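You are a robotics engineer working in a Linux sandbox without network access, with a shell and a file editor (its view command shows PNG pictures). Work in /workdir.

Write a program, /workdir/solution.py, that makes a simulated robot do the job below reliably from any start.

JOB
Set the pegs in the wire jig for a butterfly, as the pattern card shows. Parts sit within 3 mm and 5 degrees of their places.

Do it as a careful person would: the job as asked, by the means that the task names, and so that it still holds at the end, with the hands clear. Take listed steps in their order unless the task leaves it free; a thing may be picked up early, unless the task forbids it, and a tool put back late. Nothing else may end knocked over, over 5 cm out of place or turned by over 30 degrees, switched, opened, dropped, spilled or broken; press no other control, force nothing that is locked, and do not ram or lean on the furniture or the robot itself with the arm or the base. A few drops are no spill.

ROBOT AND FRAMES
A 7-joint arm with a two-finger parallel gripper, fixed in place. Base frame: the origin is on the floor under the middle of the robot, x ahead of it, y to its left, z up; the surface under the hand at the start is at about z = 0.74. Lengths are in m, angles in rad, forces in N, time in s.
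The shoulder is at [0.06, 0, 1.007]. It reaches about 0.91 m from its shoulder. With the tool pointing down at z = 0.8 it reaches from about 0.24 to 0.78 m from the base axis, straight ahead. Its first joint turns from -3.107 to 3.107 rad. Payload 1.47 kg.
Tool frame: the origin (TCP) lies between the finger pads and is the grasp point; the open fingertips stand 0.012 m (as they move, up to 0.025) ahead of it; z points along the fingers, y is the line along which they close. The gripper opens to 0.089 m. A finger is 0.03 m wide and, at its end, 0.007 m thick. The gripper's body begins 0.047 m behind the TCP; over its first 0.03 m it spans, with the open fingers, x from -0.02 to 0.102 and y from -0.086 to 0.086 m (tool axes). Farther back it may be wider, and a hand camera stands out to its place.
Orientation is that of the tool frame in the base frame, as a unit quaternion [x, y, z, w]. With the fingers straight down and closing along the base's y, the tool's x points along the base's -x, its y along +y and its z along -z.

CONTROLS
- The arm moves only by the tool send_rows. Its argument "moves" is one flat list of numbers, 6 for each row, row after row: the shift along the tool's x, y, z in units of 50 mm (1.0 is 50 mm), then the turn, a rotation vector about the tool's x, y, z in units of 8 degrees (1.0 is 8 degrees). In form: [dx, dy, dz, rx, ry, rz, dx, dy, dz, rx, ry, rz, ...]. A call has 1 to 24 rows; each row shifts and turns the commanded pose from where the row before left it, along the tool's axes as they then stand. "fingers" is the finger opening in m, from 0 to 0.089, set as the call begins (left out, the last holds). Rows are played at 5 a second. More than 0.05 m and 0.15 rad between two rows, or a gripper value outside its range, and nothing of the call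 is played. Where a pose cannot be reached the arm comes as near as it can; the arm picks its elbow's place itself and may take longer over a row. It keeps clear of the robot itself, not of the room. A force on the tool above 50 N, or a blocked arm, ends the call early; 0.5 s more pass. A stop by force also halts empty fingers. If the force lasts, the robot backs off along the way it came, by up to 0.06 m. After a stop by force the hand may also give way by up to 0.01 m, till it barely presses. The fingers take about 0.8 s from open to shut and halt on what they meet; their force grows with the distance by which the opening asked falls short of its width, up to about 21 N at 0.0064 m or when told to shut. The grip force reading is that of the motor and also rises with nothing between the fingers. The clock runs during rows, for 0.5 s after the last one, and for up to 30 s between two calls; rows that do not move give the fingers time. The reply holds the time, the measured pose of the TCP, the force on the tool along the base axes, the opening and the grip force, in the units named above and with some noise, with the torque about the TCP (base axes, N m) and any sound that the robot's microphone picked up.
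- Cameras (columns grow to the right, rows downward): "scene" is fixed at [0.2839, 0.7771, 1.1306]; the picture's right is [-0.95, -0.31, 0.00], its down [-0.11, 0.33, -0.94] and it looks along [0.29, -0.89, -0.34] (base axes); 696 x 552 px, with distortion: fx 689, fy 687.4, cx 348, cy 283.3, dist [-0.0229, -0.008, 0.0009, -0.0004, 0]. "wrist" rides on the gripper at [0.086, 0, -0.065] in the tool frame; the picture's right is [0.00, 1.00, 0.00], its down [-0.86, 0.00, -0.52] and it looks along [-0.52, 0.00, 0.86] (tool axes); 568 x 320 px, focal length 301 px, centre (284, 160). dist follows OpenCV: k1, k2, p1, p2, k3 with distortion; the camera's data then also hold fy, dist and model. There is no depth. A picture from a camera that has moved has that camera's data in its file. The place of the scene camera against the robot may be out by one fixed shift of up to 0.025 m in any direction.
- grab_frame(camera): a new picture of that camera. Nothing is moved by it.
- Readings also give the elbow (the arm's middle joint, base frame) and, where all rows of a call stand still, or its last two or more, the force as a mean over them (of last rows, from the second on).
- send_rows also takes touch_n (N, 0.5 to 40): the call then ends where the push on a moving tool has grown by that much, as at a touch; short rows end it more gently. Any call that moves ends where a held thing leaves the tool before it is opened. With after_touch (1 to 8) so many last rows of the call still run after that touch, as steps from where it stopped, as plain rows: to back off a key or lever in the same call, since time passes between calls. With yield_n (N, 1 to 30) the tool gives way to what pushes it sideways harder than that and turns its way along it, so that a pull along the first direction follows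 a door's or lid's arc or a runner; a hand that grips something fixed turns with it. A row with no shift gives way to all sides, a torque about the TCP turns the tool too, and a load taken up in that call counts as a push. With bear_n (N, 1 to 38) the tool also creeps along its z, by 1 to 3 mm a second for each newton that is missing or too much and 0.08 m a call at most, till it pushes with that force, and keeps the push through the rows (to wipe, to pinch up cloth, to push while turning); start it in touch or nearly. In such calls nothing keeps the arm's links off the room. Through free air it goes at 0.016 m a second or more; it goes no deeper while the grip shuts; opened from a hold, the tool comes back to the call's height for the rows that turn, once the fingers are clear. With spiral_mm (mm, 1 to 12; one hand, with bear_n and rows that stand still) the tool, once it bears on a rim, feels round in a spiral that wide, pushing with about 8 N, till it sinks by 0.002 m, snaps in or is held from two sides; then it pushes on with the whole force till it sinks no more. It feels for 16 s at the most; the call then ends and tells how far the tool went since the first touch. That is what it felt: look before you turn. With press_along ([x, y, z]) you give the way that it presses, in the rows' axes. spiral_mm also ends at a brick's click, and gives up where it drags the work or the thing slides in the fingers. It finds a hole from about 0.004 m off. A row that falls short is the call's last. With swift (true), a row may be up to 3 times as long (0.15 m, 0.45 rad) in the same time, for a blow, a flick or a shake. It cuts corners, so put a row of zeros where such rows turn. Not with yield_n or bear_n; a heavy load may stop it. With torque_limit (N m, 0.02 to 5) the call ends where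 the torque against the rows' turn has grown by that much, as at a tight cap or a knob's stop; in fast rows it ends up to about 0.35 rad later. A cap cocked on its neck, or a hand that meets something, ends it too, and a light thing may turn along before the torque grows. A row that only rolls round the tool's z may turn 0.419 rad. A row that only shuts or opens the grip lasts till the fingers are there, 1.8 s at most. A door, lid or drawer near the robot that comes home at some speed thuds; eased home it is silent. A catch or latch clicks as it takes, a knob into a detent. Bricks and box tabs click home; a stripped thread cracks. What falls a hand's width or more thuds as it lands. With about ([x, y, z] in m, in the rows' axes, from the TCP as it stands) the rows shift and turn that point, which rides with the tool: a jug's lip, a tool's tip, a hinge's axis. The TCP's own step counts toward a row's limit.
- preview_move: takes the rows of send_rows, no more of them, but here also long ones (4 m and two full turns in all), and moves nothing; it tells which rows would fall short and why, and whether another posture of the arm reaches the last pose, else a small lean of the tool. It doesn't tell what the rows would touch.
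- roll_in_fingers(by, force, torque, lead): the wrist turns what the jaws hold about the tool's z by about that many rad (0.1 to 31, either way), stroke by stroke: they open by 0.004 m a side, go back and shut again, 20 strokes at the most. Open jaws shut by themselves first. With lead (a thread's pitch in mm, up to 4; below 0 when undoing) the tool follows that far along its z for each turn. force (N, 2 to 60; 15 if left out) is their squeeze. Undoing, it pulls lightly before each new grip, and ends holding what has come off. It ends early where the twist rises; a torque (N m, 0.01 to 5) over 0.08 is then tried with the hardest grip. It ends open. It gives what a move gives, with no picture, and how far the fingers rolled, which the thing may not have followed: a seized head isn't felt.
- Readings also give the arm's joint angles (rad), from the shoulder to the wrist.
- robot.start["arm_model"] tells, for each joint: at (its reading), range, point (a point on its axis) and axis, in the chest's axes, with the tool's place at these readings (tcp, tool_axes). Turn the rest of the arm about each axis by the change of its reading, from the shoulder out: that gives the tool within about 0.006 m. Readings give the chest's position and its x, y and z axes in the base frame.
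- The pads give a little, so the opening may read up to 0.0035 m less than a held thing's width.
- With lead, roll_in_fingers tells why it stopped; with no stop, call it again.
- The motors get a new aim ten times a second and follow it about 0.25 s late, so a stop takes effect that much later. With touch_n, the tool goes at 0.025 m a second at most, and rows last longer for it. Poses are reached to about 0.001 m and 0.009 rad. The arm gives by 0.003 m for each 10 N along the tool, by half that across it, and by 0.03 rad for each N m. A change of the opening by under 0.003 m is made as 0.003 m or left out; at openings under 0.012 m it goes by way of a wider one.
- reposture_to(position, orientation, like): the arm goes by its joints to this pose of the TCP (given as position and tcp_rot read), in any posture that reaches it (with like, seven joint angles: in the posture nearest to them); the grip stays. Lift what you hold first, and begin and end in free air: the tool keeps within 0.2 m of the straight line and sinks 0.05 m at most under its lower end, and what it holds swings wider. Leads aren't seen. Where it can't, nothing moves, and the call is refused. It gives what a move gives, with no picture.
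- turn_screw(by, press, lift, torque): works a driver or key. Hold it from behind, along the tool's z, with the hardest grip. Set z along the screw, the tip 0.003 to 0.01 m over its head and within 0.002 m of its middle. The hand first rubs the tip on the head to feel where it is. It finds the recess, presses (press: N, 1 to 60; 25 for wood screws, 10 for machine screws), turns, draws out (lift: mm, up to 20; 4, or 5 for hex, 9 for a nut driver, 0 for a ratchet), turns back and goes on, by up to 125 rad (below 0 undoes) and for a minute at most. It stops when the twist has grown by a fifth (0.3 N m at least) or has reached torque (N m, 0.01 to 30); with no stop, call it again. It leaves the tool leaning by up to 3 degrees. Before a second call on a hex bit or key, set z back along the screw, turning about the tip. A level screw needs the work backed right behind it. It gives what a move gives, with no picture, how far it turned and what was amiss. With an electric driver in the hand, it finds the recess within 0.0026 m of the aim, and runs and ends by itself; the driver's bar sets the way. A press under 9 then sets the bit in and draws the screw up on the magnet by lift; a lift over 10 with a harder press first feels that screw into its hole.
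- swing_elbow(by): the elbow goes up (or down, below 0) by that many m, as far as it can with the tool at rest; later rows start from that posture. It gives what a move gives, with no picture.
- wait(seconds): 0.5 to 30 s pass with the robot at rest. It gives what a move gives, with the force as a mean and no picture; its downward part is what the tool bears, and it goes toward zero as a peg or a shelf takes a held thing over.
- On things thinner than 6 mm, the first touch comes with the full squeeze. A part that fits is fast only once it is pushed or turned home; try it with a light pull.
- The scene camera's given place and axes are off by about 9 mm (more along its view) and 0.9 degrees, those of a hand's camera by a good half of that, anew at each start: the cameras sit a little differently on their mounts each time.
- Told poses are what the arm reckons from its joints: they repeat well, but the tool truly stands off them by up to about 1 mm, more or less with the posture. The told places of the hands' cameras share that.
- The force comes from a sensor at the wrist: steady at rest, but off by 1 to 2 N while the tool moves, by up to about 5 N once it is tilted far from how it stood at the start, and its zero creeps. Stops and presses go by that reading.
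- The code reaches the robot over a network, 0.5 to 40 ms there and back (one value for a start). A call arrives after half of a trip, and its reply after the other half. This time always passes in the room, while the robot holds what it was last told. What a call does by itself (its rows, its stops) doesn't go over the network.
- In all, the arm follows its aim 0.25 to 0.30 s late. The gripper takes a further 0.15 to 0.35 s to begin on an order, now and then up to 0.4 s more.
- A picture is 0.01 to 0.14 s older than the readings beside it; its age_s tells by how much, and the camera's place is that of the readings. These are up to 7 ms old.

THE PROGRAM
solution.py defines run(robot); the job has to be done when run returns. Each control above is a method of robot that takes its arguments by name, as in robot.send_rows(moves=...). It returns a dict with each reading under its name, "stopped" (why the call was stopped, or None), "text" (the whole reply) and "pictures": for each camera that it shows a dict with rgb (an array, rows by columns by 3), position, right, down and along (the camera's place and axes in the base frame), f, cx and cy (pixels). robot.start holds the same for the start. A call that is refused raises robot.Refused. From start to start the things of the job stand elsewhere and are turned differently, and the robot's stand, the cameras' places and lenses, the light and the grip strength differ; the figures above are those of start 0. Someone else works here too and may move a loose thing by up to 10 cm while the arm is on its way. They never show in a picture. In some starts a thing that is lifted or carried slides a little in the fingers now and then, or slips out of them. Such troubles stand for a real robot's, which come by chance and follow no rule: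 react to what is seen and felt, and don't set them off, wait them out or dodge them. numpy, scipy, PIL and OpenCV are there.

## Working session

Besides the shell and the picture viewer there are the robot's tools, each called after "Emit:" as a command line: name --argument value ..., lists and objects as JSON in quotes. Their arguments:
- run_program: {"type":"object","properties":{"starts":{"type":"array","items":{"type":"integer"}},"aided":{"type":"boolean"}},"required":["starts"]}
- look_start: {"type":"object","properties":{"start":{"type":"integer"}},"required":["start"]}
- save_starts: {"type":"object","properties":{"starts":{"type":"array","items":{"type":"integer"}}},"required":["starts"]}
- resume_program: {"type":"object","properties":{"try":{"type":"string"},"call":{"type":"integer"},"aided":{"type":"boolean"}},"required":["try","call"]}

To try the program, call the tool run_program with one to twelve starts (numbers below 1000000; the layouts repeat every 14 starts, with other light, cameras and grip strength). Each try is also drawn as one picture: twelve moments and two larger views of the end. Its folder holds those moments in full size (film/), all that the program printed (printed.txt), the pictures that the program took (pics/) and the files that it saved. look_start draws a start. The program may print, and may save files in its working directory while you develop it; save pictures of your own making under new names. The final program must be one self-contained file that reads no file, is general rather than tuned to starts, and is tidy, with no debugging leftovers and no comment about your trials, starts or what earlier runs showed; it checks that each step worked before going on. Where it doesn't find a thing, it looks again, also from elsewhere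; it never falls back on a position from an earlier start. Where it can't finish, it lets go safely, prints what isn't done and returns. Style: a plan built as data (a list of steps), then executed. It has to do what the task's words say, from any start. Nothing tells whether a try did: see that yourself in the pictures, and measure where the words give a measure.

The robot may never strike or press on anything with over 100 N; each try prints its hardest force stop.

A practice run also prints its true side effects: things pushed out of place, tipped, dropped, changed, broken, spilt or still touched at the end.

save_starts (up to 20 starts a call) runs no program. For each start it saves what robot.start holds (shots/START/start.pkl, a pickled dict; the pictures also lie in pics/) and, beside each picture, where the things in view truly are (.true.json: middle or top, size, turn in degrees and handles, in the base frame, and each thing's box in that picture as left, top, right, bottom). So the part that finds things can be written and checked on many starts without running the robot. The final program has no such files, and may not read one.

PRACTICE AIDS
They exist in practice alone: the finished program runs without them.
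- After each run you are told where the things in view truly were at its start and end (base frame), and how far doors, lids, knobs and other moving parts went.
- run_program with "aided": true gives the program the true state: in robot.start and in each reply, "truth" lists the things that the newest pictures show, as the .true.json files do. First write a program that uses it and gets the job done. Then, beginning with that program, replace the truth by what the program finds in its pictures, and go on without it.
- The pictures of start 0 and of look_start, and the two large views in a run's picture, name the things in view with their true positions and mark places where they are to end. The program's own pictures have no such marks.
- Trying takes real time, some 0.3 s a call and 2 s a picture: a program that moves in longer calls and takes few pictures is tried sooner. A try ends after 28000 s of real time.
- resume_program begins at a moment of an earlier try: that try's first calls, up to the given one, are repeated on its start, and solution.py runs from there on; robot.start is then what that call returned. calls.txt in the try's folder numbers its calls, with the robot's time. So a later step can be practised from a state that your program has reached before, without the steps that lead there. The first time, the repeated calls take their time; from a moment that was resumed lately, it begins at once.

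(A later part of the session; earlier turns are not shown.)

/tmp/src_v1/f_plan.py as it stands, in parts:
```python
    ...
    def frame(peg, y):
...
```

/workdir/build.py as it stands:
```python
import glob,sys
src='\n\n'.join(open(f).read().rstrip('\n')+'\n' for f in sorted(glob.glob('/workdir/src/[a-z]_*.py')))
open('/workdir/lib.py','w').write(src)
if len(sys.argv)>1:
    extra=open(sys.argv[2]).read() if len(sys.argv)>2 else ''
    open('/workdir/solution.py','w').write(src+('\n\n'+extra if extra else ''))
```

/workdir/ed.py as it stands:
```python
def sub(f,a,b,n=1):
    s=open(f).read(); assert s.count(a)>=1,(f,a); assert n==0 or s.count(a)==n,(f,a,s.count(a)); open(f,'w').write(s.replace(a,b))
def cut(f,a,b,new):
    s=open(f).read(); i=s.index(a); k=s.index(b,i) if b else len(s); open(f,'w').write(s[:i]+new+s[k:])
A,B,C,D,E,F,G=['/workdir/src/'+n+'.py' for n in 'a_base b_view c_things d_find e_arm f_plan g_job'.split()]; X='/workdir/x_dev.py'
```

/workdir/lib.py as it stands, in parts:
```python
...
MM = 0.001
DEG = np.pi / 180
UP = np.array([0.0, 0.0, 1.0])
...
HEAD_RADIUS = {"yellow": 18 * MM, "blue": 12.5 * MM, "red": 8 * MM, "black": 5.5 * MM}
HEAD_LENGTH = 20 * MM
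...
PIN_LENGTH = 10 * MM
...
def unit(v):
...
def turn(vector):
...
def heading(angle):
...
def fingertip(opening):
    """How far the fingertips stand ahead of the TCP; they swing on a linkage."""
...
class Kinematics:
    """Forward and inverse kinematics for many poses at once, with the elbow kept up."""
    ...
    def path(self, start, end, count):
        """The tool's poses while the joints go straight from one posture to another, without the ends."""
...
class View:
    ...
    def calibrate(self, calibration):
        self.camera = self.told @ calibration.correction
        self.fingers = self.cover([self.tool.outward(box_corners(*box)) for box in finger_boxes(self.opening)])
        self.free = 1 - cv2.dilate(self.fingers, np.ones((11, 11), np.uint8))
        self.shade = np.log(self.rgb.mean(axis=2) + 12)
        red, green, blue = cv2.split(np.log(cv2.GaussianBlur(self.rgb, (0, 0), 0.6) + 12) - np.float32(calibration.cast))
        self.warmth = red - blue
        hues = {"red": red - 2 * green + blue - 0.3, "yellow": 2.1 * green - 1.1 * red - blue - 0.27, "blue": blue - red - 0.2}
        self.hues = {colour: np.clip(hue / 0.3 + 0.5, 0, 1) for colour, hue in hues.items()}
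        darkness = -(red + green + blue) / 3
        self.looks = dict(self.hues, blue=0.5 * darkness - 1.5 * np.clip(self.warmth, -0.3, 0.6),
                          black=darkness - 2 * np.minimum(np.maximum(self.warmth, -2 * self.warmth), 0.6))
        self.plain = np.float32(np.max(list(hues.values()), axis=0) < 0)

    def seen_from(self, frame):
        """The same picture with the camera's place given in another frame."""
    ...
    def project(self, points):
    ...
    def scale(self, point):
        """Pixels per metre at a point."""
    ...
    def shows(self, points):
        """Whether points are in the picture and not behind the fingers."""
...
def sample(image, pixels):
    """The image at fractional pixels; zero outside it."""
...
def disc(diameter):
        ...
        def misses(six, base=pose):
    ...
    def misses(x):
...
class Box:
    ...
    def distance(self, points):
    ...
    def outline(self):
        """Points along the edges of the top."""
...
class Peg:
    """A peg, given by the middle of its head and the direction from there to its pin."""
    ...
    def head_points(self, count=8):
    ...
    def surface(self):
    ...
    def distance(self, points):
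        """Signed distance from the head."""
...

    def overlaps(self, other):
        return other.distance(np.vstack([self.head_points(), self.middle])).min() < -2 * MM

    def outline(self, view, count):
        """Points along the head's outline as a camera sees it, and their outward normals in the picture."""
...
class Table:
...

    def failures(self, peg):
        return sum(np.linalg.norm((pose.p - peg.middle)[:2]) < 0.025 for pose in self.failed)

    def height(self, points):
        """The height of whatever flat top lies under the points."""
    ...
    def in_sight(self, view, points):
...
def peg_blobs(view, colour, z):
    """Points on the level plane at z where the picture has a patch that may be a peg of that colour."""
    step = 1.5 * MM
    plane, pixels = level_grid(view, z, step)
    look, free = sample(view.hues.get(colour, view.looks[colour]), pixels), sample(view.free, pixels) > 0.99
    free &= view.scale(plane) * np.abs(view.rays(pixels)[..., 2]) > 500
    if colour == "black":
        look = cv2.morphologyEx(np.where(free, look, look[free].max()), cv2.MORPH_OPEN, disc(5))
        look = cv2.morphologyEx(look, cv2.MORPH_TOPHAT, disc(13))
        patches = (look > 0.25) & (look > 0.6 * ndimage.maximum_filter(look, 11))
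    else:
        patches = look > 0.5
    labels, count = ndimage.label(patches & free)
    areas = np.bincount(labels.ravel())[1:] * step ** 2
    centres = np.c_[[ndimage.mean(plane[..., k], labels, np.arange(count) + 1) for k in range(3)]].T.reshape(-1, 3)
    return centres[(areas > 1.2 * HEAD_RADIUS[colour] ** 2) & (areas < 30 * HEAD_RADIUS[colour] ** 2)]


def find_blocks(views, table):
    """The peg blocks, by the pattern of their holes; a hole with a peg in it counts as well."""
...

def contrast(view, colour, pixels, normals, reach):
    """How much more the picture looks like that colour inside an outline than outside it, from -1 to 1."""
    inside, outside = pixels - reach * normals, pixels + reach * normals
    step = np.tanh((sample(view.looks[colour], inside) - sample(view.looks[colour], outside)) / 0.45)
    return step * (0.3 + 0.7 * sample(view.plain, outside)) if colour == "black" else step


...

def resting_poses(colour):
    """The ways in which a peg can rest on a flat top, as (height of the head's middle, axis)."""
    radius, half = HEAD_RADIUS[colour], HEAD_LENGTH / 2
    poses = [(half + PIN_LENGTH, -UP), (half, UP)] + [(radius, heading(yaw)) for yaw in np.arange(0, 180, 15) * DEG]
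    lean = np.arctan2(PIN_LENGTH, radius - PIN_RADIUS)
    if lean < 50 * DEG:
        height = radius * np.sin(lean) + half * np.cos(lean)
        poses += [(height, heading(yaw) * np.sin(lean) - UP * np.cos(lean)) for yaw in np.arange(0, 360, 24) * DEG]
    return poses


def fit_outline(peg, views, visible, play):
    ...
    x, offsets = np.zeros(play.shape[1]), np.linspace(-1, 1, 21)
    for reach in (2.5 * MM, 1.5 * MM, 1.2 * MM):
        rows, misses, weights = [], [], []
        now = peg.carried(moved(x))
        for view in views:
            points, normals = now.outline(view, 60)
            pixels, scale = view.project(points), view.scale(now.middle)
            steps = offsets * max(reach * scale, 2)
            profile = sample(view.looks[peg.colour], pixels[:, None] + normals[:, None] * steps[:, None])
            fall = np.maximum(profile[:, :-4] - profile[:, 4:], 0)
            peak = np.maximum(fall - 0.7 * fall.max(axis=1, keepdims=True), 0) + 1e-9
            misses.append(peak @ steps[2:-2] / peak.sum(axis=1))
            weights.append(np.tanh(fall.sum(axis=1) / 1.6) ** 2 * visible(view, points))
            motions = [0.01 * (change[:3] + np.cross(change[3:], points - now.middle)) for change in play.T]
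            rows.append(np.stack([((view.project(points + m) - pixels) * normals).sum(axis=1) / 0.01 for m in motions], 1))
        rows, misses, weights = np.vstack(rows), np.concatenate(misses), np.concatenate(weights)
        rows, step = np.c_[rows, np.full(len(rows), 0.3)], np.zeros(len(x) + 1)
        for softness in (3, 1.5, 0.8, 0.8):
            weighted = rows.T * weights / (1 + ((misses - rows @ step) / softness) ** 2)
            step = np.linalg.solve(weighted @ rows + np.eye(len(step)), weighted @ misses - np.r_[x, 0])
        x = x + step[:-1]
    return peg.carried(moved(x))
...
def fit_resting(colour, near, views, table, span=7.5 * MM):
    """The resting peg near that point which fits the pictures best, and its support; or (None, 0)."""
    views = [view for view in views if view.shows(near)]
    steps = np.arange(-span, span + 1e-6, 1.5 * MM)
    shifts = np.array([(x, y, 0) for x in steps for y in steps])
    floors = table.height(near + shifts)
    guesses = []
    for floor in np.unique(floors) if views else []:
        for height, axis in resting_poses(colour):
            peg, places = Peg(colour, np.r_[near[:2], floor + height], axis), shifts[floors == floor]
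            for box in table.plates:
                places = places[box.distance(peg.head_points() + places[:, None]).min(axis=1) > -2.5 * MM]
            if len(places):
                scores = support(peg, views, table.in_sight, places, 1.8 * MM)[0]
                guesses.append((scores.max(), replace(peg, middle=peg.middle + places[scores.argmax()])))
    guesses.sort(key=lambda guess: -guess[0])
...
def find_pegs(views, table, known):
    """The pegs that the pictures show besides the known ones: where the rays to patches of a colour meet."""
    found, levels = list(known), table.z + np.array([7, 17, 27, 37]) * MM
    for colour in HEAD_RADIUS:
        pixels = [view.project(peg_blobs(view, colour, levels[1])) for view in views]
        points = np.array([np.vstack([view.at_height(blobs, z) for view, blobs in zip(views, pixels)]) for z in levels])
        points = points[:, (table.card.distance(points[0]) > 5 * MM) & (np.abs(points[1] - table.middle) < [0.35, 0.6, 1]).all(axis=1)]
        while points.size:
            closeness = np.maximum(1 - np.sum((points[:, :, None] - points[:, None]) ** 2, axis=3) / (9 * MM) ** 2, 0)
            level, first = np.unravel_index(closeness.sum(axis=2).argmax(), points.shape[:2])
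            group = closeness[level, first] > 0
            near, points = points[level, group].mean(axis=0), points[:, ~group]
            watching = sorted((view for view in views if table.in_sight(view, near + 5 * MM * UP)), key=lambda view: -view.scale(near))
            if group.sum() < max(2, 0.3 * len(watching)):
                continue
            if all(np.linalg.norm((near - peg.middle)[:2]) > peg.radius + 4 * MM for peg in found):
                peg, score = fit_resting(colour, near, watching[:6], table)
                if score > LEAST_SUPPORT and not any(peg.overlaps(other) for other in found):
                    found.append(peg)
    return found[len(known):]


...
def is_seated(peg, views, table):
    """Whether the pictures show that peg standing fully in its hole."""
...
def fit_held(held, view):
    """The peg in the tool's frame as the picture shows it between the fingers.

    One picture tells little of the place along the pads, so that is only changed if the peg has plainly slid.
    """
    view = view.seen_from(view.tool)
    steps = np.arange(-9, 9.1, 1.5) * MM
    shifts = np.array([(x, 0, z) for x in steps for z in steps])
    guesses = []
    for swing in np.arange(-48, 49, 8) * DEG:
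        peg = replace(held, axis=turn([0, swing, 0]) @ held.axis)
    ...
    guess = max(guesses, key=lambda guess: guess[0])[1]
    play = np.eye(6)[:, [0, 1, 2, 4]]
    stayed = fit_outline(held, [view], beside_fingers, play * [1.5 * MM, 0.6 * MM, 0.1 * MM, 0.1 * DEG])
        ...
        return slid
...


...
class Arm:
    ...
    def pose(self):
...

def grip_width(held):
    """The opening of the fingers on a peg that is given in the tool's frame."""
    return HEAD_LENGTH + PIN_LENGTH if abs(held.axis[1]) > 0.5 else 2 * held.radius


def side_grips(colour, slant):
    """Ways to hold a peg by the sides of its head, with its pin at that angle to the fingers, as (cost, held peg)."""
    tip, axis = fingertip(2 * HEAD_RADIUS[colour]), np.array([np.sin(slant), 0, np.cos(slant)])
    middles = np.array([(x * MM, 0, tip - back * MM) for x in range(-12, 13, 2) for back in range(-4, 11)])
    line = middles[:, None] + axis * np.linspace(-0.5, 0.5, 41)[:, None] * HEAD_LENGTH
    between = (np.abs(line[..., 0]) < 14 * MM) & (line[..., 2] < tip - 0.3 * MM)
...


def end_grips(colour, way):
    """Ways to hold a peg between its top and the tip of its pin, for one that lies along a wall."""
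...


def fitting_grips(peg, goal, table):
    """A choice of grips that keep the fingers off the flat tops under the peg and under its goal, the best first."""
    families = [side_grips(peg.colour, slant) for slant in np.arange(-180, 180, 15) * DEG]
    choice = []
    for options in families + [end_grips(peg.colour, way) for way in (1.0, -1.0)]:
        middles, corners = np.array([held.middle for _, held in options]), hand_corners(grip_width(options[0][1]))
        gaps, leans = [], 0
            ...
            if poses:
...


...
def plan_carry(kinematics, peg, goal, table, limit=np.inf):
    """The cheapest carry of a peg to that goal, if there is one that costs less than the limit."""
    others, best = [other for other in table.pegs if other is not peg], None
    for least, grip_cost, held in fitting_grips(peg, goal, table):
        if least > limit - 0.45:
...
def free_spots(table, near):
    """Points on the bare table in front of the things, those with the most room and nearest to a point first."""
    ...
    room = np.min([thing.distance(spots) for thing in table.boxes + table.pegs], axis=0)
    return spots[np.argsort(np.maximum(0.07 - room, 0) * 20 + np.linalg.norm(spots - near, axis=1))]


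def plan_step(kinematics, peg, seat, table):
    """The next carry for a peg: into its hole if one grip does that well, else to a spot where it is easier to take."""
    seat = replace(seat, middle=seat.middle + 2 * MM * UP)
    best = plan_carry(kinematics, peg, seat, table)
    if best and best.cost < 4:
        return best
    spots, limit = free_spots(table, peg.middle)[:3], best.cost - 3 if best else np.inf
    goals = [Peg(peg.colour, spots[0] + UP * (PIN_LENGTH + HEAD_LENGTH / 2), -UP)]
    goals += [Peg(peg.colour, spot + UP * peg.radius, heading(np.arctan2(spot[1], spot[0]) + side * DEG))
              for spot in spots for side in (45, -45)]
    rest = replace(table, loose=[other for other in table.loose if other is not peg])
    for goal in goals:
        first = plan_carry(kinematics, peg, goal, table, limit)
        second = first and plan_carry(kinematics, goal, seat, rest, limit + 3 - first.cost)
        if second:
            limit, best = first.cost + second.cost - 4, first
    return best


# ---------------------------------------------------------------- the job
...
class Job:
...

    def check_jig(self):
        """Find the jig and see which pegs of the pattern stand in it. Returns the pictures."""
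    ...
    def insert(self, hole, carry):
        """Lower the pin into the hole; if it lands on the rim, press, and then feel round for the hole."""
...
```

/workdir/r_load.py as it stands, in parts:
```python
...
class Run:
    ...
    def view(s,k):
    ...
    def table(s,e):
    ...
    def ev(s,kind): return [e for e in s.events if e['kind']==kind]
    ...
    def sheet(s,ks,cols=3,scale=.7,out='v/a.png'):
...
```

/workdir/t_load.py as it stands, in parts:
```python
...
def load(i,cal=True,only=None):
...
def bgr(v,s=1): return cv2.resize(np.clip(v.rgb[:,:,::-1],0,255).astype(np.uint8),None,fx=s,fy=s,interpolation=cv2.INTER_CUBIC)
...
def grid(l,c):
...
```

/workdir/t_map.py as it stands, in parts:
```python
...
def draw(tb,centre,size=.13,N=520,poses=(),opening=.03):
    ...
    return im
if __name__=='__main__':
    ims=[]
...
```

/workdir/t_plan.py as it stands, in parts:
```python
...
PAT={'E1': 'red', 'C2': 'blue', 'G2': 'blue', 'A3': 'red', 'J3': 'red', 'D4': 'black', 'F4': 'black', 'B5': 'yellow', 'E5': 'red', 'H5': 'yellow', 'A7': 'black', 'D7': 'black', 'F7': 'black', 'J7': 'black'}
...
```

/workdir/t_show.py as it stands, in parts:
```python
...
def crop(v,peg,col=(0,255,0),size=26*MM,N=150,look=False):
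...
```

```bash
cd /workdir; cat > /tmp/t.py <<'E'
import sys; sys.path.insert(0,'/workdir')
from t_plan import *
import pickle
T=pickle.load(open('tables.pkl','rb'))
tb,st=T[2]; K=Kinematics(st); peg=min(tb.loose,key=lambda p:np.linalg.norm(p.middle[:2]-(.779,.248)))
seat=tb.seat('E5','red'); seat.middle[2]+=.002
for spot in free_spots(tb,peg.middle)[:3]:
  for side in (45,-45):
    goal=Peg('red',spot+UP*.008,heading(np.arctan2(spot[1],spot[0])+side*DEG))
    a=plan_carry(K,peg,goal,tb); b=plan_carry(K,goal,seat,tb); print(spot,side,a and a.cost,b and b.cost)
print([(round(c,1),np.arctan2(h.axis[0],h.axis[2])/DEG) for c,_,h in fitting_grips(peg,goal,tb)][:20])
print(plan_step(K,peg,seat,tb))
E
python3 /tmp/t.py 2>&1 | sed 's/np\.//g; s/float64//g'
```

```text
[0.54 0.24 0.74] 45 0.7544364904826035 5.134365543737108
[0.54 0.24 0.74] -45 0.8227803638997211 7.735698137520689
[0.54 0.17 0.74] 45 0.7551338035449119 5.126627249446349
[0.54 0.17 0.74] -45 0.8251039167210499 5.134509198256646
[0.5  0.24 0.74] 45 0.7567292433146655 5.122576618231822
[0.5  0.24 0.74] -45 0.8243472572502362 7.734301134287197
[((0.0), (-90.0)), ((0.0), (90.0)), ((0.2), (-90.0)), ((0.2), (-90.0)), ((0.2), (90.0)), ((0.2), (90.0)), ((0.3), (-90.0)), ((0.3), (-90.0)), ((0.3), (90.0)), ((0.3), (90.0)), ((0.4), (-105.0)), ((0.4), (-75.0)), ((0.4), (75.0)), ((0.4), (105.0)), ((0.5), (-90.0)), ((0.5), (-90.0)), ((0.5), (90.0)), ((0.5), (90.0)), ((0.5), (-105.0)), ((0.5), (-75.0))]
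Carry(cost=(0.7544364904826035), goal=Peg(colour='red', middle=array([0.54, 0.24, 0.75]), axis=array([0.36, 0.93, 0.  ])), held=Peg(colour='red', middle=array([0.  , 0.  , 0.02]), axis=array([-0.97,  0.  , -0.26])), opening=0.026000000000000002, pick=Pose(p=array([0.77, 0.25, 0.77]), R=array([[ 0.97,  0.04,  0.26],
       [ 0.04, -1.  ,  0.01],
       [ 0.26, -0.  , -0.97]])), place=Pose(p=array([0.54, 0.25, 0.77]), R=array([[-0.34, -0.93, -0.09],
       [-0.9 ,  0.36, -0.24],
       [ 0.26, -0.  , -0.97]])))
```

```bash
cd /workdir; python3 - <<'E'
from ed import *
cut(F,"def grip_width(held)","def side_grips",'''def grip_width(held):
    """The opening of the fingers on a peg that is given in the tool's frame."""
    return np.ptp(held.surface()[:, 1])


def by_its_sides(held):
    return abs(held.axis[1]) < 0.1


''')
cut(F,"def end_grips(colour","def fitting_grips",'''def end_grips(colour, direction):
    """Ways to hold a peg between its ends, with its pin in that direction, for one that lies too near a wall."""
    peg = Peg(colour, np.zeros(3), heading(direction))
    x, y, _ = peg.surface().T
    z = fingertip(np.ptp(y)) - min(peg.radius - 1.2 * MM, 7 * MM)
    return [(3 + 3 * abs(peg.axis[0]) + abs(shift) / (12 * MM), replace(peg, middle=np.array([shift, -(y.max() + y.min()) / 2, z])))
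            for shift in np.arange(-16, 17, 4) * MM
            if (between := np.abs(x + shift) < 14 * MM).any() and np.ptp(y[between]) > np.ptp(y) - MM]


''')
sub(F,'''    choice = []
    for options in families + [end_grips(peg.colour, way) for way in (1.0, -1.0)]:
''','''    families += [end_grips(peg.colour, (way + skew) * DEG) for way in (90, -90) for skew in range(-60, 61, 15)]
    choice = []
    for options in filter(None, families):
''')
cut(F,"def plan_step(",None,'''def plan_step(kinematics, peg, seat, table):
    """The next carry for a peg: into its hole if one grip does that well, else to a spot where it is easier to take."""
    seat = replace(seat, middle=seat.middle + 2 * MM * UP)
    best = plan_carry(kinematics, peg, seat, table)
    if best and best.cost < 4:
        return best
    spots, limit = free_spots(table, peg.middle)[:3], best.cost - 3 if best else np.inf
    standing = [Peg(peg.colour, spot + UP * (PIN_LENGTH + HEAD_LENGTH / 2), -UP) for spot in spots]
    ways = [(standing[0], seat)] + [(Peg(peg.colour, spot + UP * peg.radius, heading(np.arctan2(spot[1], spot[0]) + side * DEG)), then)
                                    for spot, upright in zip(spots, standing) for side in (45, -45) for then in (seat, upright)]
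    rest = replace(table, loose=[other for other in table.loose if other is not peg])
    for goal, then in ways:
        if then is seat or not best:
            first = plan_carry(kinematics, peg, goal, table, limit)
            second = first and plan_carry(kinematics, goal, then, rest, limit + 3 - first.cost)
            if second:
                limit, best = first.cost + second.cost - (4 if then is seat else 2), first
    return best
''')
E
cat > t_mc.py <<'E'
from t_map import *
T=pickle.load(open('tables.pkl','rb')); seed=int(sys.argv[1]); rng=np.random.default_rng(seed); ims=[]; n=0; skew=0; t0=time.time()
while n<int(sys.argv[2]):
    i=rng.integers(13); tb,st=T[i]; tb=copy.deepcopy(tb); K=Kinematics(st)
    holes=list(PAT); rng.shuffle(holes); k=rng.integers(14); tb.seated={h:PAT[h] for h in holes[:k]}; hole=holes[k]; col=PAT[hole]; tb.loose=list(rng.permutation(tb.loose)[:13-k])
    p=tb.middle+[rng.uniform(-.12,.14),rng.uniform(-.3,.3),0]; fl=tb.height(p); P=resting_poses(col)
    h,ax=P[2] if len(P)==14 or rng.random()<.4 else P[rng.choice([1,14,14])]
    peg=Peg(col,np.r_[p[:2],fl+h],turn(UP*rng.uniform(0,7))@ax)
    d=min([b.distance(peg.surface()+UP*.0005*0).min() if b.pose.p[2]>fl+.001 else 1 for b in tb.boxes]+[min(o.distance(peg.surface()).min(),peg.distance(o.surface()).min()) for o in tb.pegs])
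    if d<0 or d>.012: continue
    n+=1; tb.loose.append(peg); t=time.time(); c=plan_step(K,peg,tb.seat(hole,col),tb); t=time.time()-t
    if c is None: ims.append(draw(tb,peg.middle,.14,260)); print(i,col,'NONE t%d %.0fs'%(peg.tilt/DEG,t))
    else: skew+=not by_its_sides(c.held)
    if t>15: print('slow',t)
print('n',n,'none',len(ims),'end grips',skew,time.time()-t0)
if ims: cv2.imwrite('v/mc%d.png'%seed,grid(ims,6))
E
python3 build.py; (python3 t_mc.py 1 60 > /tmp/p1.txt 2>&1 &) ; sleep 2; python3 t_mc.py 2 60 > /tmp/p2.txt 2>&1; sleep 25; cat /tmp/p1.txt /tmp/p2.txt | cut -c1-170
```

```text
Still running in the background as job /tmp/bash_jobs.1000/7e27a44f232c (pid 3852).
```

```bash
cd /workdir; cat /tmp/p1.txt /tmp/p2.txt; ps aux | grep t_mc | head; python3 - <<'E'
from r_load import *
r=Run('017_start25'); r.sheet([161,162,163,196,239,240],3,.8)
E
```

```text
2 black NONE t90 33s
slow 32.910221576690674
slow 23.8065984249115
8 black NONE t90 34s
slow 34.411041498184204
7 black NONE t90 21s
slow 20.588741302490234
6 black NONE t90 21s
slow 21.1953444480896
12 black NONE t90 20s
slow 19.551367044448853
4 blue NONE t46 20s
slow 20.16322135925293
slow 20.39866065979004
7 black NONE t90 37s
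slow 37.084107637405396
slow 16.172472715377808
slow 29.150887489318848
slow 17.57584834098816
8 red NONE t90 56s
slow 56.26951479911804
n 60 none 8 end grips 15 572.3293886184692
agent     3884  0.0  0.0   4320  2668 ?        S    18:02   0:00 grep t_mc
```

View /workdir/v/a.png

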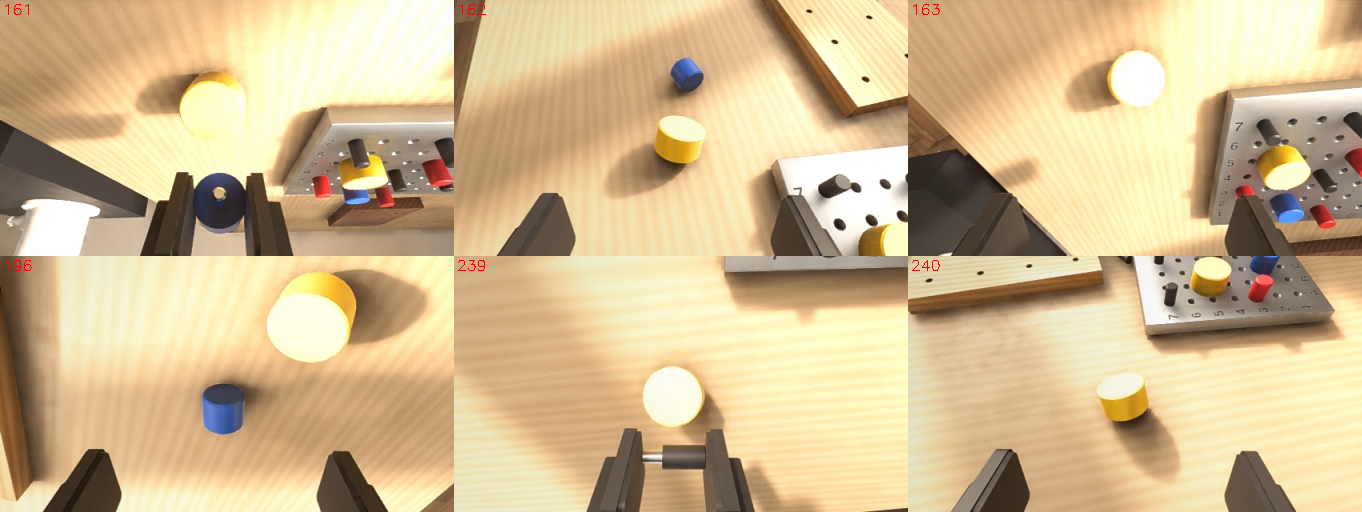

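```bash
cd /workdir; cat /tmp/p2.txt; python3 - <<'E'
from r_load import *
r=Run('017_start25'); ims=[]
print(r.C.cast)
for k in [161,162,163,196,239,240]:
    v=r.view(k); g=lambda a:np.repeat((np.clip(a,0,1)*255).astype(np.uint8)[...,None],3,2)
    ims+=[cv2.resize(x,None,fx=.55,fy=.55,interpolation=cv2.INTER_AREA) for x in (bgr(v),g(v.hues['yellow']),g((v.rgb[...,1]-215)/40),g((v.rgb[...,2]-130)/125))]
cv2.imwrite('v/a.png',grid(ims,4))
E
```

```text
[ 0.06  0.01 -0.06]
```

View /workdir/v/a.png

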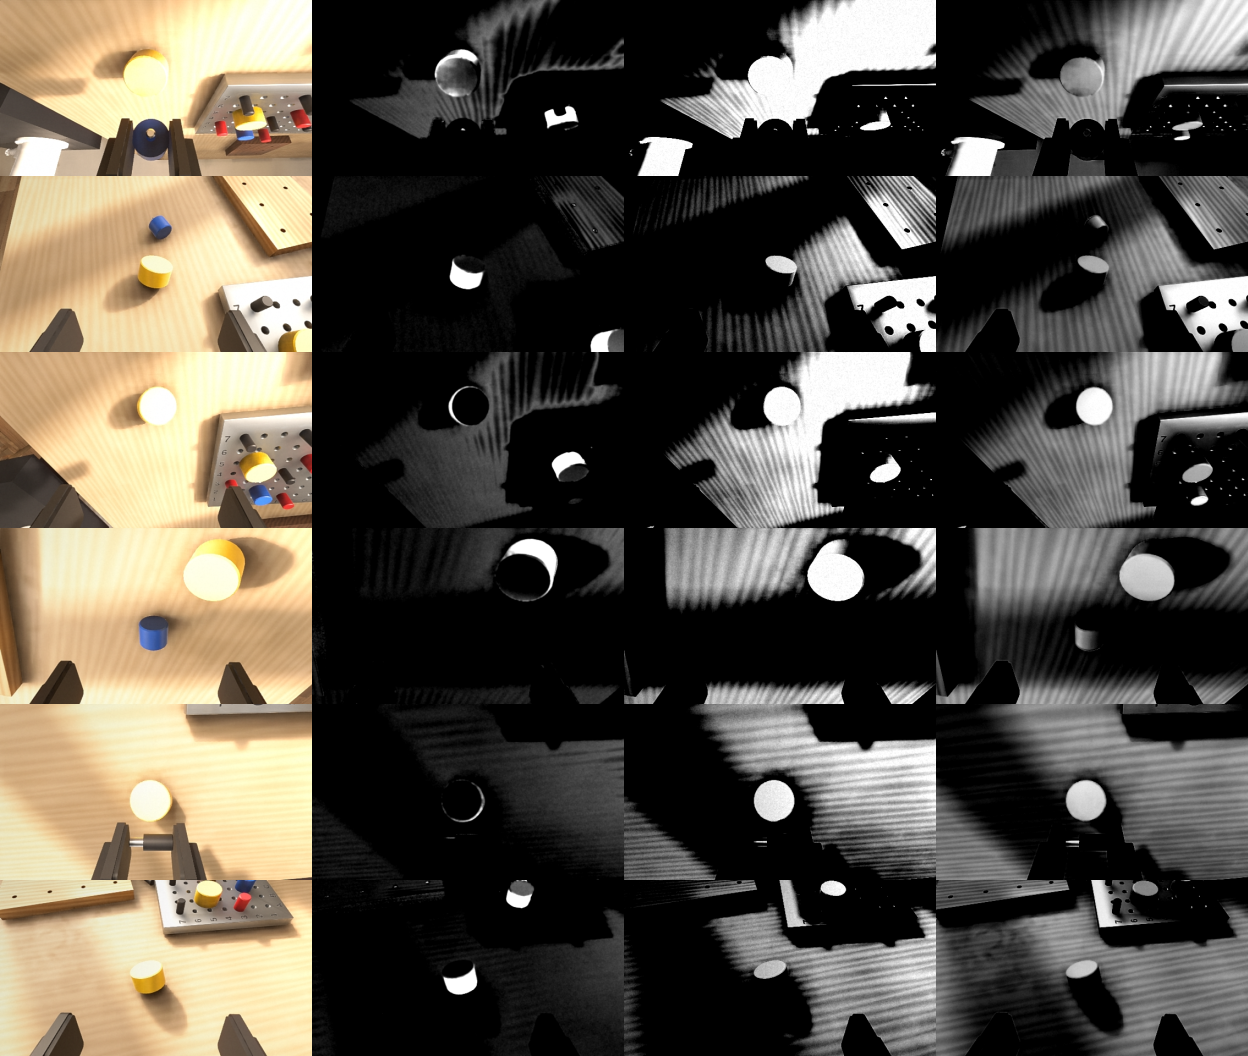

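View /workdir/v/mc1.png

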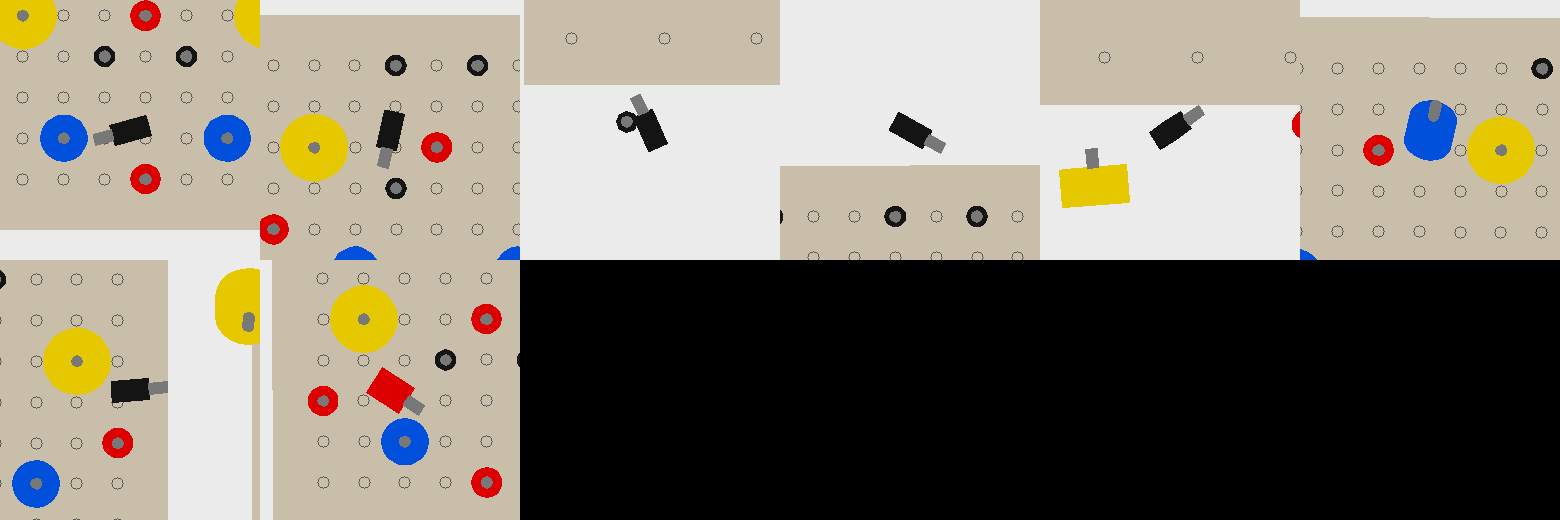

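```bash
cd /workdir; cat /tmp/p2.txt; pkill -f t_mc.py
cat > t_survey.py <<'E'
from r_load import *
def replay(r,e,verbose=True):
    ks=[e['shot']]
    while 'survey' in r.shots[ks[0]-1]['who'] or 'check_jig' in r.shots[ks[0]-1]['who']:
        if any(o['shot']==ks[0]-1 for o in r.ev('survey')): break
        ks.insert(0,ks[0]-1)
    views=[r.view(k) for k in ks]; tb=r.table(e); tb.loose=[]
    truth={}
    for k in ks:
        for t in r.shots[k]['truth']:
            if 'jig peg' in t['name']: truth[(t['name'].split()[0],tuple(np.round(t['centre'],2)))]=t
    pat={h:c for h,c in PAT.items()}
    tb.seated={h:c for h,c in pat.items() if is_seated(tb.seat(h,c),views[:4],tb)}
    for n in (14,30):
        if len(views)>=n or n==14:
            tb.blocks=find_blocks(views[:n],tb) if len(views)>4 else tb.blocks; tb.loose+=find_pegs(views[:n],tb,tb.pegs)
    out=[]; used=set()
    for p in tb.pegs:
        c=p.middle+5*MM*p.axis; k=min(truth,key=lambda k:np.linalg.norm(c-truth[k]['centre'])+(k[0]!=p.colour)); d=np.linalg.norm(c-truth[k]['centre'])*1000
        if d<15: used|={q for q in truth if np.linalg.norm(np.subtract(truth[q]['centre'],truth[k]['centre']))<.003}
        if d>3.5: out.append('%s %s %s t%d/%d d%.0f'%('GHOST' if d>15 else 'off',p.colour,(p.middle*1000).round(),p.tilt/DEG,truth[k]['tilt'],d))
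    out+=['MISS %s %s t%d'%(k[0],np.round(t['centre'],3),t['tilt']) for k,t in truth.items() if k not in used]
    print(os.path.basename(r.dir),ks[0],len(ks),'seated',len(tb.seated),len(e['table']['seated']),'loose',len(tb.loose),len(e['table']['loose']),'blocks',len(tb.blocks),out,flush=True)
    return views,tb,ks
PAT={'E1': 'red', 'C2': 'blue', 'G2': 'blue', 'A3': 'red', 'J3': 'red', 'D4': 'black', 'F4': 'black', 'B5': 'yellow', 'E5': 'red', 'H5': 'yellow', 'A7': 'black', 'D7': 'black', 'F7': 'black', 'J7': 'black'}
if __name__=='__main__':
    for a in sys.argv[1:]:
        a,_,sel=a.partition(':')
        for d in sorted(glob.glob('runs/'+a+'*')):
            r=Run(os.path.basename(d)); E=r.ev('survey')
            for e in ([E[int(i)] for i in sel.split(',')] if sel else E): replay(r,e)
E
time python3 t_survey.py 017_start25:0,1,2,3,4,5,6
```

```text
8 black NONE t90 20s
slow 19.765100955963135
slow 15.169775247573853
12 black NONE t90 20s
slow 20.184372663497925
slow 18.545053243637085
9 black NONE t90 34s
slow 33.642141819000244
8 red NONE t90 25s
slow 25.23948097229004
slow 18.88902187347412
slow 33.10036063194275
slow 19.71971321105957
12 black NONE t90 26s
slow 26.259283304214478
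0 red NONE t90 55s
slow 54.51517415046692
slow 26.77061891555786
7 black NONE t90 30s
slow 30.07992196083069
11 black NONE t90 27s
slow 26.75689435005188
n 60 none 8 end grips 24 648.6029970645905
017_start25 10 14 seated 0 0 loose 14 14 blocks 2 []
017_start25 73 30 seated 9 9 loose 4 4 blocks 2 ['MISS yellow [0.42 0.3  0.76] t0']
017_start25 128 30 seated 11 11 loose 2 2 blocks 2 ['MISS yellow [0.42 0.3  0.75] t33']
017_start25 164 30 seated 11 11 loose 2 2 blocks 2 ['MISS yellow [0.43 0.3  0.75] t33']
017_start25 197 30 seated 11 11 loose 2 2 blocks 2 ['MISS yellow [0.43 0.3  0.75] t33']
017_start25 242 30 seated 12 12 loose 1 1 blocks 2 ['MISS yellow [0.43 0.3  0.75] t33']
017_start25 274 30 seated 12 12 loose 1 1 blocks 2 ['MISS yellow [0.43 0.3  0.75] t33']
real	4m15.129s
user	3m46.805s
sys	0m16.645s
```

```bash
cd /workdir; cat > /tmp/t.py <<'E'
import sys; sys.path.insert(0,'/workdir')
from r_load import *
r=Run('017_start25'); ims=[]
for k0,c in ((73,(.42,.3,.76)),(274,(.43,.3,.755))):
  for k in range(k0,k0+30):
    v=r.view(k); T=[t for t in r.shots[k]['truth'] if t['name']=='yellow jig peg' and np.linalg.norm(np.subtract(t['centre'],c))<.02]
    if T and v.shows(np.array(T[0]['centre'])):
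        p=Peg('yellow',np.array(T[0]['centre'])+.004*UP,-UP); a=crop(v,p,size=.045,N=110); b=crop(v,p,size=.045,N=110,look=True)
        bl=peg_blobs(v,'yellow',.757); d=np.linalg.norm(bl[:,:2]-p.middle[:2],axis=1); print(k,((bl-p.middle)[d<.05,:2]*1000).round().tolist(),end=' ')
        cv2.putText(a,str(k),(2,12),0,.4,(0,0,255)); ims.append(np.vstack([a,b]))
cv2.imwrite('v/a.png',grid(ims,11))
E
python3 /tmp/t.py
```

```text
90 [] 91 [] 92 [] 93 [[-4.0, 13.0]] 100 [[1.0, -9.0]] 291 [] 292 [] 293 [[-8.0, 7.0]] 294 [[-3.0, 13.0]] 
```

View /workdir/v/a.png

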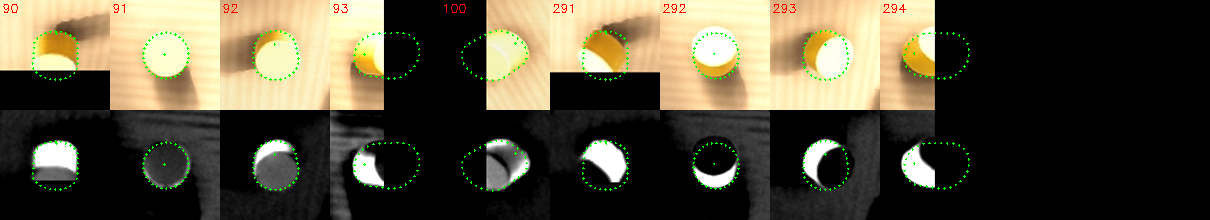

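```bash
cd /workdir; cat > /tmp/t.py <<'E'
import sys; sys.path.insert(0,'/workdir')
from r_load import *
r=Run('017_start25'); ims=[]
e=r.ev('survey')[1]; tb=r.table(e); print(tb.middle)
X,Y=np.meshgrid(np.arange(1.0,.2,-.005),np.arange(.75,-.5,-.005),indexing='ij'); P=np.stack([X,Y,0*X],-1); P[...,2]=tb.height(P)+.006
cnt=np.zeros(X.shape)
for n,k in enumerate(range(73,103)):
    v=r.view(k); ok=tb.in_sight(v,P)&(v.scale(P)*np.abs(unit(P-v.camera.p)[...,2])>500)
    cnt+=ndimage.minimum_filter(ok,5)
    print(k,(v.camera.p-tb.middle).round(2),v.camera.R[:,2].round(2))
    if n in(13,29):
        im=cv2.applyColorMap(np.clip(cnt*32,0,255).astype(np.uint8),cv2.COLORMAP_JET); im[(np.abs(ndimage.laplace(P[...,2]))>0.001)]=0
        im[np.abs(X-(tb.middle[0]-.35))<.003]=255;im[np.abs(Y-tb.middle[1])<.003]=255; im[np.abs(np.hypot(X-.06,Y)-.78)<.003]=255
        ims.append(cv2.resize(im,None,fx=2.4,fy=2.4,interpolation=0))
cv2.imwrite('v/a.png',grid(ims,2))
E
python3 /tmp/t.py
```

```text
[0.6  0.16 0.76]
73 [ 0.02 -0.    0.26] [-0.18 -0.01 -0.98]
74 [-0.16  0.04  0.2 ] [ 0.63 -0.16 -0.76]
75 [-0.   -0.13  0.19] [-0.01  0.65 -0.76]
76 [0.   0.14 0.19] [ 0.01 -0.65 -0.76]
77 [-0.17  0.32  0.22] [ 0.63 -0.17 -0.76]
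78 [-0.02  0.14  0.23] [ 0.    0.51 -0.86]
79 [0.01 0.29 0.27] [-0.18 -0.   -0.98]
80 [0.08 0.28 0.24] [-0.35 -0.   -0.94]
81 [-0.02  0.39  0.25] [ 0.01 -0.35 -0.94]
82 [-0.12 -0.18  0.25] [ 0.44 -0.25 -0.86]
83 [-0.02 -0.1   0.23] [ 0.01 -0.51 -0.86]
84 [ 0.01 -0.26  0.27] [-0.18 -0.   -0.98]
85 [ 0.12 -0.25  0.22] [-0.5  -0.   -0.86]
86 [-0.02 -0.4   0.23] [-0.    0.51 -0.86]
87 [-0.16 -0.37  0.27] [-0.18 -0.   -0.98]
88 [-0.19 -0.48  0.25] [-0.01  0.51 -0.86]
89 [-0.16 -0.12  0.27] [-0.18 -0.01 -0.98]
90 [-0.19 -0.24  0.25] [-0.    0.51 -0.86]
91 [-0.16  0.16  0.27] [-0.18 -0.   -0.98]
92 [-0.19  0.27  0.25] [ 0.01 -0.51 -0.86]
93 [-0.16  0.39  0.27] [-0.18 -0.   -0.98]
94 [-0.19  0.47  0.27] [ 0.01 -0.35 -0.94]
95 [ 0.14 -0.36  0.27] [-0.18 -0.01 -0.98]
96 [ 0.11 -0.48  0.25] [-0.    0.51 -0.86]
97 [ 0.14 -0.12  0.27] [-0.18 -0.01 -0.98]
98 [ 0.11 -0.24  0.25] [-0.01  0.51 -0.86]
99 [0.14 0.15 0.27] [-0.18 -0.01 -0.98]
100 [0.13 0.23 0.27] [-0.09 -0.34 -0.94]
101 [0.09 0.39 0.27] [-0.01 -0.01 -1.  ]
102 [0.1  0.38 0.27] [ 0.   -0.01 -1.  ]
```

View /workdir/v/a.png

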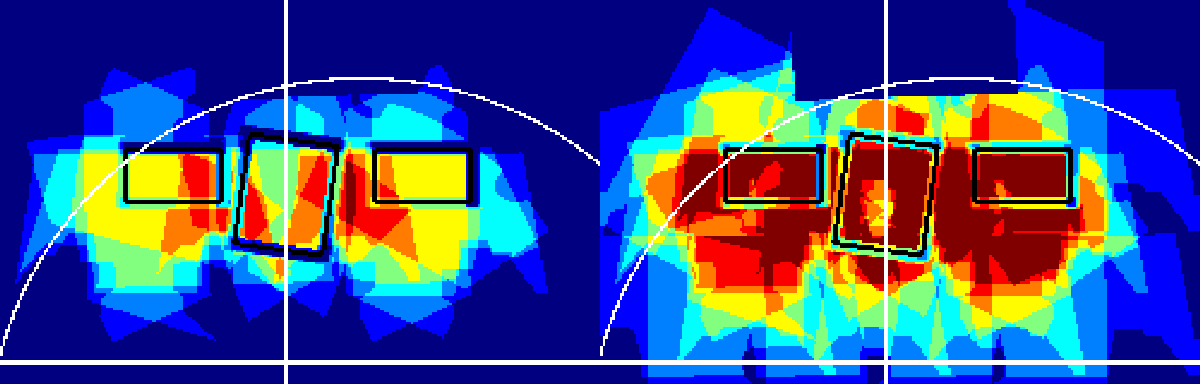

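```bash
cd /workdir; python3 - <<'E'
from ed import *
sub(B,'''        self.plain = np.float32(np.max(list(hues.values()), axis=0) < 0)
''','''        self.plain = np.float32(np.max(list(hues.values()), axis=0) < 0)
        self.glare = np.clip((cv2.GaussianBlur(self.rgb[..., 1], (0, 0), 0.6) - 222) / 26, 0, 1)
''')
sub(D,'''    else:
        patches = look > 0.5
''','''    elif colour == "yellow":
        glare = cv2.morphologyEx(sample(view.glare, pixels), cv2.MORPH_OPEN, disc(9))
        patches = (look > 0.5) | (cv2.morphologyEx(glare, cv2.MORPH_TOPHAT, disc(31)) > 0.45)
    else:
        patches = look > 0.5
''')
cut(D,"def contrast(view","def resting_poses",'''def fall(view, colour, inside, outside):
    """How much more the picture looks like that colour at some pixels than at others.

    Strong light bleaches the top of a yellow peg, so glare counts as yellow where there is less of it outside.
    """
    step = sample(view.looks[colour], inside) - sample(view.looks[colour], outside)
    return step + np.maximum(sample(view.glare, inside) - sample(view.glare, outside), 0) if colour == "yellow" else step


def support(peg, views, visible, shifts=np.zeros((1, 3)), reach=1.2 * MM):
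    """For each shift of the peg: the mean contrast along its outlines, and the share of them that is in sight."""
    total, shown = np.zeros(len(shifts)), np.zeros(len(shifts))
    for view in views:
        points, normals = peg.outline(view, 28)
        points = points + shifts[:, None]
        inside, outside = (view.project(points) + side * reach * view.scale(peg.middle) * normals for side in (-1, 1))
        contrast, seen = np.tanh(fall(view, peg.colour, inside, outside) / 0.45), visible(view, points)
        if peg.colour == "black":
            contrast *= 0.3 + 0.7 * sample(view.plain, outside)
        elif peg.colour == "yellow":
            seen &= np.minimum(sample(view.glare, inside), sample(view.glare, outside)) < 0.8
        total += (contrast * seen).mean(axis=1)
        shown += seen.mean(axis=1)
    return total / len(views), shown / len(views)


''')
sub(D,'''            profile = sample(view.looks[peg.colour], pixels[:, None] + normals[:, None] * steps[:, None])
            fall = np.maximum(profile[:, :-4] - profile[:, 4:], 0)
            peak = np.maximum(fall - 0.7 * fall.max(axis=1, keepdims=True), 0) + 1e-9
            misses.append(peak @ steps[2:-2] / peak.sum(axis=1))
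            weights.append(np.tanh(fall.sum(axis=1) / 1.6) ** 2 * visible(view, points))
''','''            lines = pixels[:, None] + normals[:, None] * steps[:, None]
            edge = np.maximum(fall(view, peg.colour, lines[:, :-4], lines[:, 4:]), 0)
            peak = np.maximum(edge - 0.7 * edge.max(axis=1, keepdims=True), 0) + 1e-9
            misses.append(peak @ steps[2:-2] / peak.sum(axis=1))
            weights.append(np.tanh(edge.sum(axis=1) / 1.6) ** 2 * visible(view, points))
''')
sub(D,'''    for colour in HEAD_RADIUS:
        pixels = [view.project(peg_blobs''','''    for colour, radius in HEAD_RADIUS.items():
        spread = max(9 * MM, 0.8 * radius)
        pixels = [view.project(peg_blobs''')
sub(D,"axis=3) / (9 * MM) ** 2, 0)","axis=3) / spread ** 2, 0)")
sub(D,"fit_resting(colour, near, watching[:6], table)","fit_resting(colour, near, watching[:6], table, spread - 1.5 * MM)")
cut(D,"    guesses = []\n    for swing in","    play = np.eye(6)[:, [0, 1, 2, 4]]",'''    scores, shown = support(held, [view], beside_fingers, shifts, 1.5 * MM)
    scores = scores / np.maximum(shown, 0.35) - 12 * np.linalg.norm(shifts, axis=1)
    guess = replace(held, middle=held.middle + shifts[scores.argmax()])
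''')
sub(D,"steps = np.arange(-9, 9.1, 1.5) * MM","steps = np.arange(-12, 12.1, 1.5) * MM")
E
python3 build.py; (python3 t_survey.py 017_start25:0,1,2,6 > /tmp/p1.txt 2>&1 &); sleep 2; python3 t_survey.py 017_start16:0 017_start21:0 017_start22:0 012:0 >/tmp/p2.txt 2>&1; sleep 60; cat /tmp/p1.txt /tmp/p2.txt
```

```text
017_start25 10 14 seated 0 0 loose 14 14 blocks 2 []
017_start25 73 30 seated 9 9 loose 5 4 blocks 2 []
017_start25 128 30 seated 11 11 loose 3 2 blocks 2 []
017_start25 274 30 seated 12 12 loose 2 1 blocks 2 []
017_start16 10 14 seated 0 0 loose 14 14 blocks 2 []
017_start21 10 14 seated 0 0 loose 14 14 blocks 2 []
017_start22 10 14 seated 0 0 loose 14 14 blocks 2 []
012_start12 10 14 seated 0 0 loose 14 14 blocks 2 []
012_start5 10 14 seated 0 0 loose 14 14 blocks 2 []
```

```bash
cd /workdir; python3 - <<'E'
from ed import *
sub(C,'''    def failures(self, peg):
        return sum(np.linalg.norm((pose.p - peg.middle)[:2]) < 0.025 for pose in self.failed)
''','''    def failures(self, point):
        return sum(np.linalg.norm((pose.p - point)[:2]) < 0.025 for pose in self.failed)

    def without(self, pegs):
        """The table as it would be with those pegs taken away."""
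        left = [peg for peg in self.pegs if not any(np.array_equal(peg.middle, other.middle) for other in pegs)]
        return replace(self, loose=left, seated={})
''')
sub(C,'''    def overlaps(self, other):
        return other.distance(np.vstack([self.head_points(), self.middle])).min() < -2 * MM
''','''    def gap(self, other):
        """How far this peg stays from another one's head; below zero if they overlap."""
        return other.distance(np.vstack([self.surface(), self.middle])).min()

    def overlaps(self, other):
        return other.distance(np.vstack([self.head_points(), self.middle])).min() < -2 * MM
''')
sub(F,'''    others, best = [other for other in table.pegs if other is not peg], None
''','''    others, best = table.without([peg]).pegs, None
    if any(other.gap(goal) < MM for other in others):
        return None
''')
sub(F,'''    return spots[np.argsort(np.maximum(0.07 - room, 0) * 20 + np.linalg.norm(spots - near, axis=1))]
''','''    costs = np.maximum(0.07 - room, 0) * 20 + np.linalg.norm(spots - near, axis=1) + [0.2 * table.failures(spot) for spot in spots]
    return spots[np.argsort(costs)]
''')
cut(F,"def plan_step(",None,'''def standing_at(spot, colour):
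    return Peg(colour, spot + UP * (PIN_LENGTH + HEAD_LENGTH / 2), -UP)


def lying_at(spots, colour):
    """A peg laid on each of the spots in two ways that let a leaning hand take it from behind."""
    return [Peg(colour, spot + UP * HEAD_RADIUS[colour], heading(np.arctan2(spot[1], spot[0]) + side * DEG))
            for spot in spots for side in (45, -45)]


def plan_step(kinematics, peg, seat, table):
    """The next carry for a peg: into its hole if one grip does that well, else to a spot where it is easier to take."""
    seat = replace(seat, middle=seat.middle + 2 * MM * UP)
    best = plan_carry(kinematics, peg, seat, table)
    if best and best.cost < 4:
        return best
    spots, limit = free_spots(table, peg.middle)[:3], best.cost - 3 if best else np.inf
    standing, rest = standing_at(spots[0], peg.colour), table.without([peg])
    for goal in [standing] + lying_at(spots, peg.colour):
        first = plan_carry(kinematics, peg, goal, table, limit)
        if not first and limit == np.inf and goal is not standing:
            break
        second = first and plan_carry(kinematics, goal, seat, rest, limit + 3 - first.cost)
        if second:
            limit, best = first.cost + second.cost - 4, first
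        elif first and not best and goal is not standing and plan_carry(kinematics, goal, standing, rest):
            limit, best = first.cost + 5, first
    return best


def plan_clearing(kinematics, peg, seat, table):
    """A neighbour that keeps a peg from its hole, and the carry that takes it out of the way; or None."""
    def gap(other):
        return min(peg.gap(other), other.gap(seat) if table.jig.distance(other.middle) > 0 and other in table.loose else np.inf)
    near = sorted((other for other in table.pegs if other is not peg and gap(other) < 0.04), key=gap)
    if near and plan_step(kinematics, peg, seat, table.without(near)):
        for other in near:
            spots = free_spots(table, other.middle)[:1]
            for goal in [standing_at(spots[0], other.colour)] + lying_at(spots, other.colour):
                if carry := plan_carry(kinematics, other, goal, table):
                    return other, carry
    return None
''')
E
grep -n "failures(" src/*.py
```

```text
src/c_things.py:137:    def failures(self, point):
src/f_plan.py:201:    costs = np.maximum(0.07 - room, 0) * 20 + np.linalg.norm(spots - near, axis=1) + [0.2 * table.failures(spot) for spot in spots]
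src/g_job.py:153:            sure = [peg.colour for peg in table.loose if not table.failures(peg)] + list(table.seated.values())
src/g_job.py:302:        for peg in sorted(table.loose, key=lambda peg: (table.failures(peg), table.jig.distance(peg.middle) > 0.03, peg.tilt)):
```

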